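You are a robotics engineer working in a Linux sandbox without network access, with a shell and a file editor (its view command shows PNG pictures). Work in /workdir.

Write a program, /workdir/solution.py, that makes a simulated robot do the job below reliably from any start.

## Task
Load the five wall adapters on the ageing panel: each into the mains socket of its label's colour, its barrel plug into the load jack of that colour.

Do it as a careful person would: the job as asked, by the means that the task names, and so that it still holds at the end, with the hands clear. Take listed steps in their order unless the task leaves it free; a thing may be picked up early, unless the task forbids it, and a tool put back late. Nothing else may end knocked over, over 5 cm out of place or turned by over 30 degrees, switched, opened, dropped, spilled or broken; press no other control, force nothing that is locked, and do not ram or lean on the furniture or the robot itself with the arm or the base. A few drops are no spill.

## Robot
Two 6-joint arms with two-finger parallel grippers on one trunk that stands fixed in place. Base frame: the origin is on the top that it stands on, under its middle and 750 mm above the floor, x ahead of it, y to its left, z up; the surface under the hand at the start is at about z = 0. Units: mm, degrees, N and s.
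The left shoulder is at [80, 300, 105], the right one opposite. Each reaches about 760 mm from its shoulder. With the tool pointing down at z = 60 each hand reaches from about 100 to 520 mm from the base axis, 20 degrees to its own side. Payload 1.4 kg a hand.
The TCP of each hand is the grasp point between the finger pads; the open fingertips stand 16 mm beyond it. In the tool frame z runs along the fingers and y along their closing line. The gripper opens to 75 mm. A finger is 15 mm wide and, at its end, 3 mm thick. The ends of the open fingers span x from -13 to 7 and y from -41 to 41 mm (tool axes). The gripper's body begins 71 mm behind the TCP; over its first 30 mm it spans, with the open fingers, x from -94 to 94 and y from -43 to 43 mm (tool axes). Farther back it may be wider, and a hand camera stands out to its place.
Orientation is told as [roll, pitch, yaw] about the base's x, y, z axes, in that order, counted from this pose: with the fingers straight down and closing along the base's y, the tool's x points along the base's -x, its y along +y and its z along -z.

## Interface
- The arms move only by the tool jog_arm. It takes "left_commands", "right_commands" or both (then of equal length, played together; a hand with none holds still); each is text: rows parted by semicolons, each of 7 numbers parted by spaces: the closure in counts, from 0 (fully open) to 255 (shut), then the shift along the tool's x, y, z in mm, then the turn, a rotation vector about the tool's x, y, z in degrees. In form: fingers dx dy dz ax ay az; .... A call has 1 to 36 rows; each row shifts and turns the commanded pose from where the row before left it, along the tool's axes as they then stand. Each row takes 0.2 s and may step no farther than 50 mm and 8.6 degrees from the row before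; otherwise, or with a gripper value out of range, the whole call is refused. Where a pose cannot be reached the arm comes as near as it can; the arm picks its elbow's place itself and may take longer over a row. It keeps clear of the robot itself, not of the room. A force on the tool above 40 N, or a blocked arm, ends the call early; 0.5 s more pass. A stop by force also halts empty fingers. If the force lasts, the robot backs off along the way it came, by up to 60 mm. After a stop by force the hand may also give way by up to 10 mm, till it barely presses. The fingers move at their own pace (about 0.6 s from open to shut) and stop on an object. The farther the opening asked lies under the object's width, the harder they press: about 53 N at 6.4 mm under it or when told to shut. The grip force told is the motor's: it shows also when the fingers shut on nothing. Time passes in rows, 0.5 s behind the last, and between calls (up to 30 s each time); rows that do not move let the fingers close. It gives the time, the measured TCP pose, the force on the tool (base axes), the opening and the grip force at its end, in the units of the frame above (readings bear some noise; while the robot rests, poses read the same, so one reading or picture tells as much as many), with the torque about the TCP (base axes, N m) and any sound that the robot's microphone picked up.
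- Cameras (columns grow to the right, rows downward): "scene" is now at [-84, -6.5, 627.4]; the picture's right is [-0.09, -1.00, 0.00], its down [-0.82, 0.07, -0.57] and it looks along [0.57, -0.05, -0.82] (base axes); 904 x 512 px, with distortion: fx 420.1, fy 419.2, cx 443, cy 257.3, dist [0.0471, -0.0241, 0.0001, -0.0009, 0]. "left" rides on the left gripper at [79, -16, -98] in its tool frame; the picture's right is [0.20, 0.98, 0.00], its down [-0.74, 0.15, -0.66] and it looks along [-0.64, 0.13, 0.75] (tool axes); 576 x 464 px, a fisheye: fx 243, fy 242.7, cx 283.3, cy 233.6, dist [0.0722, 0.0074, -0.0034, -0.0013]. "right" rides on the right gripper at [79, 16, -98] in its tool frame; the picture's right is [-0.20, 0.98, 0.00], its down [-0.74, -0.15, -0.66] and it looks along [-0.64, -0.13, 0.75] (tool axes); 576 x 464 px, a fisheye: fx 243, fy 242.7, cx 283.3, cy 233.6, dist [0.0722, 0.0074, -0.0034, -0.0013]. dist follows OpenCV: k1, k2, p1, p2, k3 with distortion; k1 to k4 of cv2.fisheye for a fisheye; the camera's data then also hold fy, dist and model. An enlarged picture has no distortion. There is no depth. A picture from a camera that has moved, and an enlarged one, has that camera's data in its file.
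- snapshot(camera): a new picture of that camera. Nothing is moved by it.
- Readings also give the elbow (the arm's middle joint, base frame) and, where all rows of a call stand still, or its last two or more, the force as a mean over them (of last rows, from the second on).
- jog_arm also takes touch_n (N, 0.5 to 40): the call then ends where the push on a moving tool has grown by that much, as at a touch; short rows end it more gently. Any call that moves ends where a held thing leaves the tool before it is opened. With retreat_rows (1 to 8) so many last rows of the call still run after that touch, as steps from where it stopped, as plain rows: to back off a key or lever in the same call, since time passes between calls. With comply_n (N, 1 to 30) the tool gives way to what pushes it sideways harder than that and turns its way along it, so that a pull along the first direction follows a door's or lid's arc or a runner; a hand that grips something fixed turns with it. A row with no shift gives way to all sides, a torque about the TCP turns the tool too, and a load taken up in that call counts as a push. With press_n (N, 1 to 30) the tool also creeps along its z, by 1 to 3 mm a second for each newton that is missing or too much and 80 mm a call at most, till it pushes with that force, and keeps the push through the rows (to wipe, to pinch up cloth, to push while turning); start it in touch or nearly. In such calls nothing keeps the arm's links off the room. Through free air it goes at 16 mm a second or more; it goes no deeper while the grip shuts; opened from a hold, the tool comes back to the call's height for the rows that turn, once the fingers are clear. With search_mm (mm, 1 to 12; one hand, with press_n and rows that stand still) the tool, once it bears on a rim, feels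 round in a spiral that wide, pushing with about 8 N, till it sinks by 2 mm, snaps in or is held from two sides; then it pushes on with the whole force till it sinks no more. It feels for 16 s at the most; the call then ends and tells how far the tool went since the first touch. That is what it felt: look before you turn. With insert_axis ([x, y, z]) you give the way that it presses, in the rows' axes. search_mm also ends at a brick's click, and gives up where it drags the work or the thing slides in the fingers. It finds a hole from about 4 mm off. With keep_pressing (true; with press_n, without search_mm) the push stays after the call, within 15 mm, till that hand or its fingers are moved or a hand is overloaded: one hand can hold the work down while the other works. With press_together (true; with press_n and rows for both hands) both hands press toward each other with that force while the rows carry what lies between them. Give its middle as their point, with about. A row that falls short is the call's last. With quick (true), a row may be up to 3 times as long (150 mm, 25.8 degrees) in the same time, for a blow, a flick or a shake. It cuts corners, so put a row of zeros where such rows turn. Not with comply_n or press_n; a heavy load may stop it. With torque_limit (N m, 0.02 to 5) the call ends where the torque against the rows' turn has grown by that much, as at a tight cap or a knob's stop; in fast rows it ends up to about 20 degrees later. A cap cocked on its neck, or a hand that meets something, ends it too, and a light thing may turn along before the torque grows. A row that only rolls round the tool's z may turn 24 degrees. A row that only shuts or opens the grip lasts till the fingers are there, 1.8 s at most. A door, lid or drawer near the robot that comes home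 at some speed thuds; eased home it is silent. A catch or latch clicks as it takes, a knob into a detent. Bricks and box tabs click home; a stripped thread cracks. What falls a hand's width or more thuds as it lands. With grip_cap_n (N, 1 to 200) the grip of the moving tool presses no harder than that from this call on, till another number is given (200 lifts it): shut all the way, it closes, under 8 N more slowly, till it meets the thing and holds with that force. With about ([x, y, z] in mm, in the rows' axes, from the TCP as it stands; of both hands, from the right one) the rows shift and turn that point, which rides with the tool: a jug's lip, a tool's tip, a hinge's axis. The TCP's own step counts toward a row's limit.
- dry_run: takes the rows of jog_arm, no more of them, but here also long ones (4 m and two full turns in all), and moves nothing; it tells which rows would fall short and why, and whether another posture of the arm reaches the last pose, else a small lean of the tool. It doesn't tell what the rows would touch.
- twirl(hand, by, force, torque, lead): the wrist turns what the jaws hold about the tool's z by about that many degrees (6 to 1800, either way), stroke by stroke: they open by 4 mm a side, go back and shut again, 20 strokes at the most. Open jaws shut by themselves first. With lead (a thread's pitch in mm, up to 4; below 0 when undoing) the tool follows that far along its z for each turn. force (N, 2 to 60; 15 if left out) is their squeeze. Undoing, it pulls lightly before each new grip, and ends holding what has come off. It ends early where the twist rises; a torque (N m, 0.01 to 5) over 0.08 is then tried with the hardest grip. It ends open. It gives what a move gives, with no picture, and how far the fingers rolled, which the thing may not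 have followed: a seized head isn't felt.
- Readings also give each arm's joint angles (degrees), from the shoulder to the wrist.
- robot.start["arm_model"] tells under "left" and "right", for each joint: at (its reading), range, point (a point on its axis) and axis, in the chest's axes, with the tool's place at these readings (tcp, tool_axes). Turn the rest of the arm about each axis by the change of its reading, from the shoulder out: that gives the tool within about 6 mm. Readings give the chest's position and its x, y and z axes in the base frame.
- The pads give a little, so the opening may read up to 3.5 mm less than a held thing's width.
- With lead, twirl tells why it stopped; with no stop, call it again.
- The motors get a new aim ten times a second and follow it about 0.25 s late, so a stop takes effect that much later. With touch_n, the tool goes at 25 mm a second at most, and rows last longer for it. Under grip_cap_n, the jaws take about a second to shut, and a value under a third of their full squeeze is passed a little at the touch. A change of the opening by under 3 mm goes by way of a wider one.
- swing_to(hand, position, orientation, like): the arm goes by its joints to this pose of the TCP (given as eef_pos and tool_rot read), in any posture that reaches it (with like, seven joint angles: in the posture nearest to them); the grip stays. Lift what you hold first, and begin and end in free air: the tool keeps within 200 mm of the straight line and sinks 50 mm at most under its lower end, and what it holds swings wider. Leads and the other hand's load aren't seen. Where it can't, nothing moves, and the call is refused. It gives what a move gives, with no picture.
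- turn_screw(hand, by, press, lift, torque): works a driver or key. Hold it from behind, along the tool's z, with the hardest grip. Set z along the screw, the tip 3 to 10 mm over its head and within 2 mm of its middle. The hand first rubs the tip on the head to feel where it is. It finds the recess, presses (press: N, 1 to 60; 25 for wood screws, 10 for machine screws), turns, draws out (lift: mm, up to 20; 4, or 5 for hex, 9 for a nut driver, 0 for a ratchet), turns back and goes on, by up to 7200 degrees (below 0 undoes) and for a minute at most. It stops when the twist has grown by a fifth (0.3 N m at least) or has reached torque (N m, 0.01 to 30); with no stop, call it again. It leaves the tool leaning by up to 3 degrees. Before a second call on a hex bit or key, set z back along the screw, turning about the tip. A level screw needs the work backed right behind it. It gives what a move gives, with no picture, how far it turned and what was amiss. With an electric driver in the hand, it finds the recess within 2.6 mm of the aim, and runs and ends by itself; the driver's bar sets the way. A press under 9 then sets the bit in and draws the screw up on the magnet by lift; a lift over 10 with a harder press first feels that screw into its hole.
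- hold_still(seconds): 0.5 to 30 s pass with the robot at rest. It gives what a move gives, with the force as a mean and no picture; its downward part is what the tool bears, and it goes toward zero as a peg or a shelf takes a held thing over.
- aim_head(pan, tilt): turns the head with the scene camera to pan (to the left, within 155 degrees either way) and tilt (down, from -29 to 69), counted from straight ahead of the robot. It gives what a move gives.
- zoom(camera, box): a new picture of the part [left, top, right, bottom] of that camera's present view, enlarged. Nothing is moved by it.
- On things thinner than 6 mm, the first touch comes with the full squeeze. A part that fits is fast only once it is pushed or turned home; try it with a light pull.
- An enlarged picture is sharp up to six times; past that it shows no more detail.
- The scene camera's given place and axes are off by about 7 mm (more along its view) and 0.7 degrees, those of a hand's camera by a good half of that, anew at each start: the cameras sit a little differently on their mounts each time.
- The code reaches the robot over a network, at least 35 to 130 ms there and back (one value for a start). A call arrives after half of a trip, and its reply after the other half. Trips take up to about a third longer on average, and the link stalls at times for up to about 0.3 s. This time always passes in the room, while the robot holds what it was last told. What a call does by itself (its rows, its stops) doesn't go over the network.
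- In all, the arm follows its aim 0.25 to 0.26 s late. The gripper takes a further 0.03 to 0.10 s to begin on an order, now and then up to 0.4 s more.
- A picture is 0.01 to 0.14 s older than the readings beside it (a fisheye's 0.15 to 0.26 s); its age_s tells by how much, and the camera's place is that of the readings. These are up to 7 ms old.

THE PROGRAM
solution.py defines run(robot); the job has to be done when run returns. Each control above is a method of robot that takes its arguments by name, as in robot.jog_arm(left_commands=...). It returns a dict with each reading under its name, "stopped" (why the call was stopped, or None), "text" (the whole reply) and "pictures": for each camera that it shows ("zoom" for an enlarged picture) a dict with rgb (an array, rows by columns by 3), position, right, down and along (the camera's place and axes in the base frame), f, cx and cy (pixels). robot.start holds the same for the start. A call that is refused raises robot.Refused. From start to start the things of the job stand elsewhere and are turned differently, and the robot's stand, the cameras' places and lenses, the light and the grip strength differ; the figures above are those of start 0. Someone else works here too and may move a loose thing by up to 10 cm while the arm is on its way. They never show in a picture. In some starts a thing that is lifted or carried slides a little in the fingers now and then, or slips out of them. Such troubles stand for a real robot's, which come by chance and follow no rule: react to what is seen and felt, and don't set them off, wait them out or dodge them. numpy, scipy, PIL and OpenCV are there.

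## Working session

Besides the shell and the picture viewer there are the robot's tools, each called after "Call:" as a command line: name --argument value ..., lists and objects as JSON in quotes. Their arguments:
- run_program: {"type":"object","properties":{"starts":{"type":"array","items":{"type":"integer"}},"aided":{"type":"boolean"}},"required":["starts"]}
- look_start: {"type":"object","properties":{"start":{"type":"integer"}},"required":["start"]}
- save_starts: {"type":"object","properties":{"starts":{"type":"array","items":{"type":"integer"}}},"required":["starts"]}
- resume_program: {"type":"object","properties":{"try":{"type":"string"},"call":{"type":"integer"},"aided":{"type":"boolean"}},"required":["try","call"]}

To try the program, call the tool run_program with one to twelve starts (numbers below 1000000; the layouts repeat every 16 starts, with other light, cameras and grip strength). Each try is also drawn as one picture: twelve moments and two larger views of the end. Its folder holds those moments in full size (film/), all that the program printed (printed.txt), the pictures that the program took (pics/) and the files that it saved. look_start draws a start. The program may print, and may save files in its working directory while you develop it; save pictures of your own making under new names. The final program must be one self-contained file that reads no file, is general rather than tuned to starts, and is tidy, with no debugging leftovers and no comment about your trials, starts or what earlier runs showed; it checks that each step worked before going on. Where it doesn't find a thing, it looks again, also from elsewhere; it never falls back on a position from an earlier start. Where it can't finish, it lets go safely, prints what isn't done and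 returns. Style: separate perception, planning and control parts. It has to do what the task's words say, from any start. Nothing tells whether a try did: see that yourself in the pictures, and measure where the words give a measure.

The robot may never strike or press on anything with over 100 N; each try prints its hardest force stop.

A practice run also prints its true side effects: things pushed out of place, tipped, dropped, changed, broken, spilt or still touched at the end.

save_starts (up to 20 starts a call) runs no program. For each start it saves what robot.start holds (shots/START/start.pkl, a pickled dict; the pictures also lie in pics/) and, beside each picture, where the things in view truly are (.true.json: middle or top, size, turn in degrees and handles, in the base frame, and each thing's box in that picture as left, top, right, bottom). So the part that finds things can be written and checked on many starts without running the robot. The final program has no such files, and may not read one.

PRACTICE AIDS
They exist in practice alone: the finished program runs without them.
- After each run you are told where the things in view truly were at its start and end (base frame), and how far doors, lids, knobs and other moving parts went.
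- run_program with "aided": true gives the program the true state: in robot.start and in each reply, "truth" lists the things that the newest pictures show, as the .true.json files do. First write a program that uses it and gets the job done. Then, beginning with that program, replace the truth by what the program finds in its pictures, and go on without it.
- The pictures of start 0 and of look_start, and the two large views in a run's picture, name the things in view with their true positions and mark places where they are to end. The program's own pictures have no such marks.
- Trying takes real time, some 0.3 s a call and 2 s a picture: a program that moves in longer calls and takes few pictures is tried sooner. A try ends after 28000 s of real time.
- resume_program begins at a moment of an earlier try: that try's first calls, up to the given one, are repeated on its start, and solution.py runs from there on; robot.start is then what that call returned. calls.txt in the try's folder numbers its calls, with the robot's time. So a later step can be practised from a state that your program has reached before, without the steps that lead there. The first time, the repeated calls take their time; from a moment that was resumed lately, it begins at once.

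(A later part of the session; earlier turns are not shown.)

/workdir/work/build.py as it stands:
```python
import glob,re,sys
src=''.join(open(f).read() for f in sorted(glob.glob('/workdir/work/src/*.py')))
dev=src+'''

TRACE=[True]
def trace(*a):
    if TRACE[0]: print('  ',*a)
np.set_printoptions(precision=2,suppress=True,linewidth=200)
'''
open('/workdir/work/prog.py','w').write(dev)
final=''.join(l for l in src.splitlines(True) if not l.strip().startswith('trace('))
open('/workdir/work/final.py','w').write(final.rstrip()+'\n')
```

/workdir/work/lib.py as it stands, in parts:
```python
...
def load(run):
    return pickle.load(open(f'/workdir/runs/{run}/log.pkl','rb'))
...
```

Call:
run_program --starts '[502,507,499,500,503,504,509,510]' --aided true

```text
start 502: the program ran to its end; ended at 873 s after 772 calls; force stops 0; side effects: none; picture: runs/039_start502/film.png
truly, at the start (base frame, mm): red-label adapter lead middle [250.0, 37.0, 4.0]; red-label wall adapter middle [336.0, 88.0, 13.0], turned -79.0 degrees; red-ring barrel plug middle [357.0, 33.0, 6.0], turned -79.0 degrees; yellow-label adapter lead middle [276.0, 249.0, 4.0]; yellow-label wall adapter middle [364.0, 295.0, 13.0], turned -82.0 degrees; yellow-ring barrel plug middle [382.0, 239.0, 6.0], turned -82.0 degrees; green-label adapter lead middle [213.0, -197.0, 4.0]; green-label wall adapter middle [306.0, -159.0, 13.0], turned -88.0 degrees; green-ring barrel plug middle [318.0, -217.0, 6.0], turned -88.0 degrees; blue-label adapter lead middle [247.0, -262.0, 4.0]; blue-label wall adapter middle [345.0, -284.0, 13.0], turned -122.0 degrees; blue-ring barrel plug middle [323.0, -338.0, 6.0], turned -122.0 degrees; white-label adapter lead middle [212.0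, -52.0, 4.0]; white-label wall adapter middle [312.0, -41.0, 13.0], turned -104.0 degrees; white-ring barrel plug middle [308.0, -100.0, 6.0], turned -104.0 degrees; green terminal block middle [339.0, 443.0, 19.0], turned 0.0 degrees
truly, at the end (base frame, mm): red-label adapter lead middle [309.0, 169.0, 21.0]; red-label wall adapter middle [397.0, 200.0, 42.0], turned -90.0 degrees; red-ring barrel plug middle [412.0, 148.0, 42.0], turned -90.0 degrees; yellow-label adapter lead middle [308.0, 60.0, 22.0]; yellow-label wall adapter middle [397.0, 86.0, 42.0], turned -90.0 degrees; yellow-ring barrel plug middle [412.0, 34.0, 42.0], turned -90.0 degrees; green-label adapter lead middle [325.0, -94.0, 24.0]; green-label wall adapter middle [398.0, -28.0, 42.0], turned -90.0 degrees; green-ring barrel plug middle [412.0, -80.0, 42.0], turned -90.0 degrees; blue-label adapter lead middle [328.0, -147.0, 26.0]; blue-label wall adapter middle [397.0, -142.0, 42.0], turned -90.0 degrees; blue-ring barrel plug middle [411.0, -194.0, 43.0], turned 89.0 degrees; white-label adapter lead middle [309.0, -285.0, 22.0]; white-label wall adapter middle [397.0, -256.0, 42.0], turned -90.0 degrees; white-ring barrel plug middle [411.0, -308.0, 43.0], turned -90.0 degrees; green terminal block middle [339.0, 443.0, 19.0], turned 0.0 degrees
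All five adapters and their plugs are home.
real 1689s cpu 89s calls 773

start 507: the program ran to its end; ended at 888 s after 746 calls; force stops 0; side effects: none; picture: runs/039_start507/film.png
truly, at the start (base frame, mm): red-label adapter lead middle [201.0, 189.0, 4.0]; red-label wall adapter middle [301.0, 196.0, 13.0], turned -106.0 degrees; red-ring barrel plug middle [295.0, 137.0, 6.0], turned -106.0 degrees; yellow-label adapter lead middle [234.0, 238.0, 4.0]; yellow-label wall adapter middle [298.0, 316.0, 13.0], turned -59.0 degrees; yellow-ring barrel plug middle [336.0, 272.0, 6.0], turned -59.0 degrees; green-label adapter lead middle [232.0, -137.0, 4.0]; green-label wall adapter middle [300.0, -63.0, 13.0], turned -63.0 degrees; green-ring barrel plug middle [336.0, -110.0, 6.0], turned -63.0 degrees; blue-label adapter lead middle [246.0, -190.0, 4.0]; blue-label wall adapter middle [346.0, -186.0, 13.0], turned -107.0 degrees; blue-ring barrel plug middle [339.0, -245.0, 6.0], turned -107.0 degrees; white-label adapter lead middle [238.0, 55.0, 4.0]; white-label wall adapter middle [335.0, 79.0, 13.0], turned -96.0 degrees; white-ring barrel plug middle [340.0, 20.0, 6.0], turned -96.0 degrees; burn-in chart middle [629.0, 241.0, 94.0], turned -94.0 degrees
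truly, at the end (base frame, mm): red-label adapter lead middle [337.0, 232.0, 34.0]; red-label wall adapter middle [397.0, 300.0, 42.0], turned -90.0 degrees; red-ring barrel plug middle [412.0, 248.0, 42.0], turned -90.0 degrees; yellow-label adapter lead middle [329.0, 192.0, 35.0]; yellow-label wall adapter middle [397.0, 186.0, 42.0], turned -90.0 degrees; yellow-ring barrel plug middle [412.0, 134.0, 42.0], turned 87.0 degrees; green-label adapter lead middle [327.0, 7.0, 20.0]; green-label wall adapter middle [397.0, 72.0, 42.0], turned -90.0 degrees; green-ring barrel plug middle [412.0, 20.0, 42.0], turned -90.0 degrees; blue-label adapter lead middle [338.0, -50.0, 23.0]; blue-label wall adapter middle [397.0, -42.0, 42.0], turned -90.0 degrees; blue-ring barrel plug middle [412.0, -94.0, 42.0], turned -90.0 degrees; white-label adapter lead middle [311.0, -172.0, 20.0]; white-label wall adapter middle [397.0, -156.0, 42.0], turned -90.0 degrees; white-ring barrel plug middle [412.0, -208.0, 42.0], turned -90.0 degrees; green terminal block middle [339.0, 543.0, 19.0], turned 0.0 degrees
All five adapters and their plugs are home.
real 1671s cpu 82s calls 747

start 499: the program ran to its end; ended at 1740 s after 1544 calls; force stops 0; side effects: none; picture: runs/039_start499/film.png
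truly, at the start (base frame, mm): red-label adapter lead middle [265.0, 177.0, 4.0]; red-label wall adapter middle [350.0, 230.0, 13.0], turned -78.0 degrees; red-ring barrel plug middle [373.0, 175.0, 6.0], turned -78.0 degrees; yellow-label adapter lead middle [256.0, 315.0, 4.0]; yellow-label wall adapter middle [350.0, 349.0, 13.0], turned -90.0 degrees; yellow-ring barrel plug middle [361.0, 291.0, 6.0], turned -90.0 degrees; green-label adapter lead middle [197.0, -79.0, 4.0]; green-label wall adapter middle [289.0, -41.0, 13.0], turned -87.0 degrees; green-ring barrel plug middle [302.0, -99.0, 6.0], turned -87.0 degrees; blue-label adapter lead middle [235.0, -252.0, 4.0]; blue-label wall adapter middle [321.0, -202.0, 13.0], turned -79.0 degrees; blue-ring barrel plug middle [342.0, -257.0, 6.0], turned -79.0 degrees; white-label adapter lead middle [232.0, 13.0, 3.0]; white-label wall adapter middle [304.0, 74.0, 13.0], turned -61.0 degrees; white-ring barrel plug middle [341.0, 28.0, 6.0], turned -61.0 degrees; burn-in chart middle [619.0, 237.0, 94.0], turned -86.0 degrees
truly, at the end (base frame, mm): red-label adapter lead middle [309.0, 269.0, 21.0]; red-label wall adapter middle [397.0, 300.0, 42.0], turned -90.0 degrees; red-ring barrel plug middle [412.0, 248.0, 42.0], turned -90.0 degrees; yellow-label adapter lead middle [308.0, 158.0, 21.0]; yellow-label wall adapter middle [397.0, 186.0, 42.0], turned -90.0 degrees; yellow-ring barrel plug middle [412.0, 134.0, 42.0], turned -90.0 degrees; green-label adapter lead middle [312.0, 28.0, 20.0]; green-label wall adapter middle [398.0, 72.0, 42.0], turned -90.0 degrees; green-ring barrel plug middle [412.0, 20.0, 42.0], turned -91.0 degrees; blue-label adapter lead middle [331.0, -93.0, 37.0];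 blue-label wall adapter middle [397.0, -42.0, 42.0], turned -90.0 degrees; blue-ring barrel plug middle [412.0, -94.0, 42.0], turned -90.0 degrees; white-label adapter lead middle [339.0, -141.0, 40.0]; white-label wall adapter middle [397.0, -156.0, 42.0], turned 90.0 degrees; white-ring barrel plug middle [412.0, -208.0, 42.0], turned 90.0 degrees; green terminal block middle [339.0, 543.0, 19.0], turned 0.0 degrees
All five adapters and their plugs are home.
real 3004s cpu 243s calls 1545

start 500: the program ran to its end; ended at 1082 s after 948 calls; force stops 0; side effects: none; picture: runs/039_start500/film.png
truly, at the start (base frame, mm): red-label adapter lead middle [217.0, 23.0, 4.0]; red-label wall adapter middle [294.0, 87.0, 13.0], turned -70.0 degrees; red-ring barrel plug middle [324.0, 36.0, 6.0], turned -70.0 degrees; yellow-label adapter lead middle [214.0, 156.0, 4.0]; yellow-label wall adapter middle [302.0, 204.0, 13.0], turned -81.0 degrees; yellow-ring barrel plug middle [321.0, 148.0, 6.0], turned -81.0 degrees; green-label adapter lead middle [193.0, -199.0, 4.0]; green-label wall adapter middle [276.0, -144.0, 13.0], turned -76.0 degrees; green-ring barrel plug middle [300.0, -198.0, 6.0], turned -76.0 degrees; blue-label adapter lead middle [190.0, -327.0, 4.0]; blue-label wall adapter middle [287.0, -304.0, 13.0], turned -97.0 degrees; blue-ring barrel plug middle [291.0, -363.0, 6.0], turned -97.0 degrees; white-label adapter lead middle [213.0, -49.0, 4.0]; white-label wall adapter middle [309.0, -22.0, 13.0], turned -94.0 degrees; white-ring barrel plug middle [316.0, -80.0, 6.0], turned -94.0 degrees; green terminal block middle [339.0, 443.0, 19.0], turned 0.0 degrees
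truly, at the end (base frame, mm): red-label adapter lead middle [309.0, 168.0, 21.0]; red-label wall adapter middle [397.0, 200.0, 42.0], turned -90.0 degrees; red-ring barrel plug middle [412.0, 148.0, 42.0], turned -90.0 degrees; yellow-label adapter lead middle [310.0, 62.0, 25.0]; yellow-label wall adapter middle [397.0, 86.0, 42.0], turned 90.0 degrees; yellow-ring barrel plug middle [412.0, 34.0, 42.0], turned -90.0 degrees; green-label adapter lead middle [309.0, -58.0, 21.0]; green-label wall adapter middle [397.0, -28.0, 41.0], turned -90.0 degrees; green-ring barrel plug middle [412.0, -80.0, 42.0], turned -90.0 degrees; blue-label adapter lead middle [309.0, -179.0, 20.0]; blue-label wall adapter middle [397.0, -142.0, 41.0], turned -90.0 degrees; blue-ring barrel plug middle [412.0, -194.0, 42.0], turned -90.0 degrees; white-label adapter lead middle [308.0, -286.0, 21.0]; white-label wall adapter middle [398.0, -256.0, 42.0], turned -90.0 degrees; white-ring barrel plug middle [412.0, -308.0, 42.0], turned -90.0 degrees; green terminal block middle [339.0, 443.0, 19.0], turned 0.0 degrees
All five adapters and their plugs are home.
real 1821s cpu 112s calls 949

start 503: the program ran to its end; ended at 870 s after 792 calls; force stops 0; side effects: none; picture: runs/039_start503/film.png
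truly, at the start (base frame, mm): red-label adapter lead middle [243.0, 110.0, 4.0]; red-label wall adapter middle [339.0, 136.0, 13.0], turned -94.0 degrees; red-ring barrel plug middle [345.0, 78.0, 6.0], turned -94.0 degrees; yellow-label adapter lead middle [219.0, 208.0, 4.0]; yellow-label wall adapter middle [302.0, 263.0, 13.0], turned -76.0 degrees; yellow-ring barrel plug middle [326.0, 209.0, 6.0], turned -76.0 degrees; green-label adapter lead middle [233.0, -175.0, 4.0]; green-label wall adapter middle [328.0, -144.0, 13.0], turned -92.0 degrees; green-ring barrel plug middle [337.0, -203.0, 6.0], turned -92.0 degrees; blue-label adapter lead middle [253.0, -328.0, 4.0]; blue-label wall adapter middle [352.0, -309.0, 13.0], turned -99.0 degrees; blue-ring barrel plug middle [353.0, -368.0, 6.0], turned -99.0 degrees; white-label adapter lead middle [262.0, -74.0, 4.0]; white-label wall adapter middle [358.0, -44.0, 13.0], turned -92.0 degrees; white-ring barrel plug middle [366.0, -102.0, 6.0], turned -92.0 degrees; green terminal block middle [339.0, 443.0, 19.0], turned 0.0 degrees
truly, at the end (base frame, mm): red-label adapter lead middle [310.0, 166.0, 19.0]; red-label wall adapter middle [398.0, 200.0, 42.0], turned -90.0 degrees; red-ring barrel plug middle [412.0, 148.0, 42.0], turned -90.0 degrees; yellow-label adapter lead middle [309.0, 58.0, 21.0]; yellow-label wall adapter middle [398.0, 86.0, 42.0], turned -90.0 degrees; yellow-ring barrel plug middle [412.0, 34.0, 42.0], turned -90.0 degrees; green-label adapter lead middle [309.0, -59.0, 21.0]; green-label wall adapter middle [397.0, -28.0, 42.0], turned -90.0 degrees; green-ring barrel plug middle [412.0, -80.0, 42.0], turned -90.0 degrees; blue-label adapter lead middle [309.0, -177.0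, 20.0]; blue-label wall adapter middle [398.0, -142.0, 42.0], turned -90.0 degrees; blue-ring barrel plug middle [412.0, -194.0, 42.0], turned -90.0 degrees; white-label adapter lead middle [308.0, -288.0, 21.0]; white-label wall adapter middle [397.0, -256.0, 42.0], turned -90.0 degrees; white-ring barrel plug middle [412.0, -308.0, 42.0], turned -90.0 degrees; green terminal block middle [339.0, 443.0, 19.0], turned 0.0 degrees
All five adapters and their plugs are home.
real 1617s cpu 86s calls 793

start 504: the program ran to its end; ended at 939 s after 796 calls; force stops 0; side effects: none; picture: runs/039_start504/film.png
truly, at the start (base frame, mm): red-label adapter lead middle [264.0, 106.0, 4.0]; red-label wall adapter middle [360.0, 136.0, 13.0], turned -92.0 degrees; red-ring barrel plug middle [367.0, 78.0, 6.0], turned -92.0 degrees; yellow-label adapter lead middle [258.0, 229.0, 4.0]; yellow-label wall adapter middle [340.0, 288.0, 13.0], turned -74.0 degrees; yellow-ring barrel plug middle [365.0, 235.0, 6.0], turned -74.0 degrees; green-label adapter lead middle [226.0, -202.0, 4.0]; green-label wall adapter middle [311.0, -149.0, 13.0], turned -78.0 degrees; green-ring barrel plug middle [334.0, -204.0, 6.0], turned -78.0 degrees; blue-label adapter lead middle [243.0, -341.0, 4.0]; blue-label wall adapter middle [340.0, -316.0, 13.0], turned -95.0 degrees; blue-ring barrel plug middle [345.0, -374.0, 6.0], turned -95.0 degrees; white-label adapter lead middle [252.0, -94.0, 4.0]; white-label wall adapter middle [315.0, -17.0, 13.0], turned -59.0 degrees; white-ring barrel plug middle [353.0, -61.0, 6.0], turned -59.0 degrees; green terminal block middle [339.0, 443.0, 19.0], turned 0.0 degrees
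truly, at the end (base frame, mm): red-label adapter lead middle [310.0, 168.0, 20.0]; red-label wall adapter middle [398.0, 200.0, 42.0], turned -90.0 degrees; red-ring barrel plug middle [412.0, 148.0, 42.0], turned -90.0 degrees; yellow-label adapter lead middle [308.0, 57.0, 21.0]; yellow-label wall adapter middle [398.0, 86.0, 42.0], turned -90.0 degrees; yellow-ring barrel plug middle [412.0, 34.0, 42.0], turned -90.0 degrees; green-label adapter lead middle [309.0, -58.0, 21.0]; green-label wall adapter middle [397.0, -28.0, 42.0], turned -90.0 degrees; green-ring barrel plug middle [412.0, -80.0, 42.0], turned -90.0 degrees; blue-label adapter lead middle [309.0, -178.0, 21.0]; blue-label wall adapter middle [397.0, -142.0, 42.0], turned -90.0 degrees; blue-ring barrel plug middle [412.0, -194.0, 42.0], turned -90.0 degrees; white-label adapter lead middle [308.0, -287.0, 21.0]; white-label wall adapter middle [397.0, -256.0, 42.0], turned -90.0 degrees; white-ring barrel plug middle [412.0, -308.0, 42.0], turned -90.0 degrees; copper rod coil middle [275.0, 445.0, 23.0], turned -90.0 degrees
All five adapters and their plugs are home.
real 1614s cpu 82s calls 797

start 509: the program ran to its end; ended at 979 s after 834 calls; force stops 0; side effects: none; picture: runs/039_start509/film.png
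truly, at the start (base frame, mm): red-label adapter lead middle [255.0, 150.0, 4.0]; red-label wall adapter middle [346.0, 191.0, 13.0], turned -85.0 degrees; red-ring barrel plug middle [361.0, 134.0, 6.0], turned -85.0 degrees; yellow-label adapter lead middle [162.0, 316.0, 4.0]; yellow-label wall adapter middle [259.0, 339.0, 13.0], turned -96.0 degrees; yellow-ring barrel plug middle [263.0, 281.0, 6.0], turned -96.0 degrees; green-label adapter lead middle [242.0, -83.0, 4.0]; green-label wall adapter middle [340.0, -65.0, 13.0], turned -99.0 degrees; green-ring barrel plug middle [341.0, -124.0, 6.0], turned -99.0 degrees; blue-label adapter lead middle [257.0, -210.0, 4.0]; blue-label wall adapter middle [357.0, -201.0, 13.0], turned -105.0 degrees; blue-ring barrel plug middle [352.0, -260.0, 6.0], turned -105.0 degrees; white-label adapter lead middle [259.0, 23.0, 4.0]; white-label wall adapter middle [355.0, 51.0, 13.0], turned -94.0 degrees; white-ring barrel plug middle [362.0, -7.0, 6.0], turned -94.0 degrees; burn-in chart middle [624.0, 211.0, 94.0], turned -83.0 degrees
truly, at the end (base frame, mm): red-label adapter lead middle [309.0, 269.0, 21.0]; red-label wall adapter middle [397.0, 300.0, 42.0], turned -90.0 degrees; red-ring barrel plug middle [412.0, 248.0, 42.0], turned -90.0 degrees; yellow-label adapter lead middle [308.0, 155.0, 21.0]; yellow-label wall adapter middle [397.0, 186.0, 42.0], turned -90.0 degrees; yellow-ring barrel plug middle [412.0, 134.0, 42.0], turned -89.0 degrees; green-label adapter lead middle [309.0, 41.0, 21.0]; green-label wall adapter middle [397.0, 72.0, 42.0], turned -90.0 degrees; green-ring barrel plug middle [412.0, 20.0, 42.0], turned -90.0 degrees; blue-label adapter lead middle [312.0, -81.0, 20.0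]; blue-label wall adapter middle [397.0, -42.0, 42.0], turned -90.0 degrees; blue-ring barrel plug middle [412.0, -94.0, 42.0], turned -90.0 degrees; white-label adapter lead middle [310.0, -183.0, 28.0]; white-label wall adapter middle [397.0, -156.0, 42.0], turned -90.0 degrees; white-ring barrel plug middle [412.0, -208.0, 42.0], turned -90.0 degrees; copper rod coil middle [275.0, 545.0, 23.0], turned -90.0 degrees
All five adapters and their plugs are home.
real 1758s cpu 95s calls 835

start 510: the program ran to its end; ended at 994 s after 886 calls; force stops 0; side effects: none; picture: runs/039_start510/film.png
truly, at the start (base frame, mm): red-label adapter lead middle [195.0, 126.0, 4.0]; red-label wall adapter middle [274.0, 187.0, 13.0], turned -72.0 degrees; red-ring barrel plug middle [302.0, 135.0, 6.0], turned -72.0 degrees; yellow-label adapter lead middle [256.0, 327.0, 4.0]; yellow-label wall adapter middle [334.0, 389.0, 13.0], turned -71.0 degrees; yellow-ring barrel plug middle [362.0, 337.0, 6.0], turned -71.0 degrees; green-label adapter lead middle [234.0, -105.0, 4.0]; green-label wall adapter middle [330.0, -80.0, 13.0], turned -94.0 degrees; green-ring barrel plug middle [336.0, -139.0, 6.0], turned -94.0 degrees; blue-label adapter lead middle [261.0, -255.0, 4.0]; blue-label wall adapter middle [354.0, -218.0, 13.0], turned -88.0 degrees; blue-ring barrel plug middle [366.0, -276.0, 6.0], turned -88.0 degrees; white-label adapter lead middle [225.0, -27.0, 4.0]; white-label wall adapter middle [298.0, 41.0, 13.0], turned -66.0 degrees; white-ring barrel plug middle [331.0, -8.0, 6.0], turned -66.0 degrees; burn-in chart middle [622.0, 224.0, 94.0], turned -93.0 degrees
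truly, at the end (base frame, mm): red-label adapter lead middle [309.0, 272.0, 20.0]; red-label wall adapter middle [397.0, 300.0, 42.0], turned -90.0 degrees; red-ring barrel plug middle [412.0, 248.0, 42.0], turned -90.0 degrees; yellow-label adapter lead middle [308.0, 155.0, 28.0]; yellow-label wall adapter middle [397.0, 186.0, 42.0], turned 90.0 degrees; yellow-ring barrel plug middle [412.0, 134.0, 42.0], turned -90.0 degrees; green-label adapter lead middle [310.0, 48.0, 18.0]; green-label wall adapter middle [397.0, 72.0, 42.0], turned -90.0 degrees; green-ring barrel plug middle [412.0, 20.0, 41.0], turned -89.0 degrees; blue-label adapter lead middle [309.0, -78.0, 20.0]; blue-label wall adapter middle [397.0, -42.0, 42.0], turned -90.0 degrees; blue-ring barrel plug middle [412.0, -94.0, 42.0], turned -89.0 degrees; white-label adapter lead middle [309.0, -186.0, 21.0]; white-label wall adapter middle [397.0, -156.0, 42.0], turned -90.0 degrees; white-ring barrel plug middle [412.0, -208.0, 42.0], turned -90.0 degrees; green terminal block middle [339.0, 543.0, 19.0], turned 0.0 degrees
All five adapters and their plugs are home.
real 1790s cpu 98s calls 887
```

```bash
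cd /workdir/work; python3 t_jam.py 039 | cut -c1-170; python3 - <<'E'
import os,sys; os.chdir('/workdir/work'); sys.path.insert(0,'.')
from lib import *
log=load('039_start502')
for name in('white-ring barrel plug','blue-ring barrel plug','green-ring barrel plug'):
    last=None
    for n,(nm,kw,r) in enumerate(log):
        for t in r.get('truth') or []:
            if t['name']==name and t['centre'][0]>402 and (k:=(t['centre'],t['tilt'],t['foot_top_z']))!=last: print(name[:5],n,*k); last=k
E
grep "GAP.*True\|in socket.*barrel\|fingers" ../runs/039_start502/trace.txt | grep -v " 24 True" | cut -c1-70 | uniq | head -20; for r in 499 500 503 504 509 510; do echo $r $(grep -c "NOTE DROP" ../runs/039_start$r/trace.txt) $(grep -c "NOTE toppled" ../runs/039_start$r/trace.txt) $(grep -c "caught" ../runs/039_start$r/trace.txt) $(grep -c "Traceback\|Error" ../runs/039_start$r/trace.txt); done
```

```text
39.499 869 green l 35 0 [2.95 T y0.1 z0.0 p0 w-1 T412,42,t91,-91] [3.12 T y0.0 z0.1 p1 w-0 T412,42,t91,-91] [3.13 T y-0.0 z0.1 p0 w-0 T412,42,t91,-91]
39.499 1005 white [ 25 10 [2.6 T y0.4 z-0.2 p3 w-1 T397,42,t90,90] [3.13 T y0.3 z-0.8 p2 w-0 T397,41,t91,90] [3.14 T y0.3 z-0.7 p2 w-0 T397,41,t91,90]
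39.502 759 blue r 30 0 [-0.17 F y0.3 z1.0 p-1 w-0 T409,43,t86,89] [-2.46 T y0.2 z1.0 p-0 w-0 T411,43,t86,89]
39.504 209 red l 30 0 [4.13 F y-0.1 z1.9 p0 w-1 T402,46,t89,-91] [-5.53 T y0.4 z-1.5 p-0 w0 T412,42,t89,-90]
white 358 [406.0, -308.0, 44.0] 84 [37.0, 52.0]
white 361 [411.0, -308.0, 44.0] 85 [36.0, 51.0]
white 365 [411.0, -308.0, 43.0] 88 [36.0, 49.0]
blue- 754 [405.0, -194.0, 44.0] 86 [37.0, 51.0]
blue- 757 [409.0, -194.0, 43.0] 86 [36.0, 50.0]
blue- 760 [409.0, -194.0, 43.0] 86 [36.0, 51.0]
blue- 761 [411.0, -194.0, 43.0] 86 [36.0, 50.0]
blue- 765 [411.0, -194.0, 43.0] 88 [36.0, 49.0]
green 598 [405.0, -80.0, 42.0] 90 [37.0, 48.0]
green 601 [412.0, -80.0, 42.0] 90 [36.0, 48.0]
green 602 [412.0, -80.0, 42.0] 90 [37.0, 48.0]
green 605 [412.0, -80.0, 42.0] 90 [36.0, 48.0]
[17] fingers 1.0 [0.93 -3.91 0.11 -0.07 0.12 0.08]
[30] fingers 0.93 [-4.83 2.12 2.44 -0.17 0.01 -0.05]
[179] GAP -2.14 13 True [2.14 0.08 -0.57 0.01 -0.34 0.13]
[183] in socket red barrel plug -0.6 0.9
[364] GAP 0.06 13 True [-0.06 0.16 2.24 0.19 0.02 0.11]
[368] in socket white barrel plug -1.6 1.0
[499] GAP -0.75 13 True [0.75 0.2 -0.02 0.35 0.04 -0.23]
[503] in socket yellow barrel plug -0.6 0.88
[604] GAP -0.57 13 True [0.57 0.37 -0.5 -0.29 -0.28 0.11]
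[608] in socket green barrel plug -0.8 0.94
[764] GAP -2.46 17 True [2.46 0.21 0.99 0.06 -0.36 -0.2 ]
[768] in socket blue barrel plug -2.1 0.85
[772] in socket green barrel plug -0.2 0.73
[772] in socket blue barrel plug -0.8 0.52
[772] in socket yellow barrel plug -0.4 0.79
[772] in socket white barrel plug -0.7 0.92
[772] in socket red barrel plug -0.3 0.66
499 6 1 1 0
500 5 1 0 0
503 4 0 0 0
504 4 0 0 0
509 4 0 1 0
510 3 1 0 0
```

```bash
cd /workdir/work; cp -r src src_v8; python3 build.py; cp final.py ../solution.py; cd ..; python3 -m py_compile solution.py && wc -l solution.py; grep -n -i "trace\|truth\|open(\|pickle\|debug\|todo" solution.py; awk 'length>120' solution.py; grep -n "print(" solution.py; md5sum solution.py
```

```text
1884 solution.py
1825:            print(f"Setback: {setback}.")
1878:        print(f"Stopped: {trouble}.")
1884:    print(f"Not plugged in: {', '.join(undone)}." if undone else "All five adapters and their plugs are home.")
6e2ad6c95fea4c4a6706c85219a93b5a  solution.py
```

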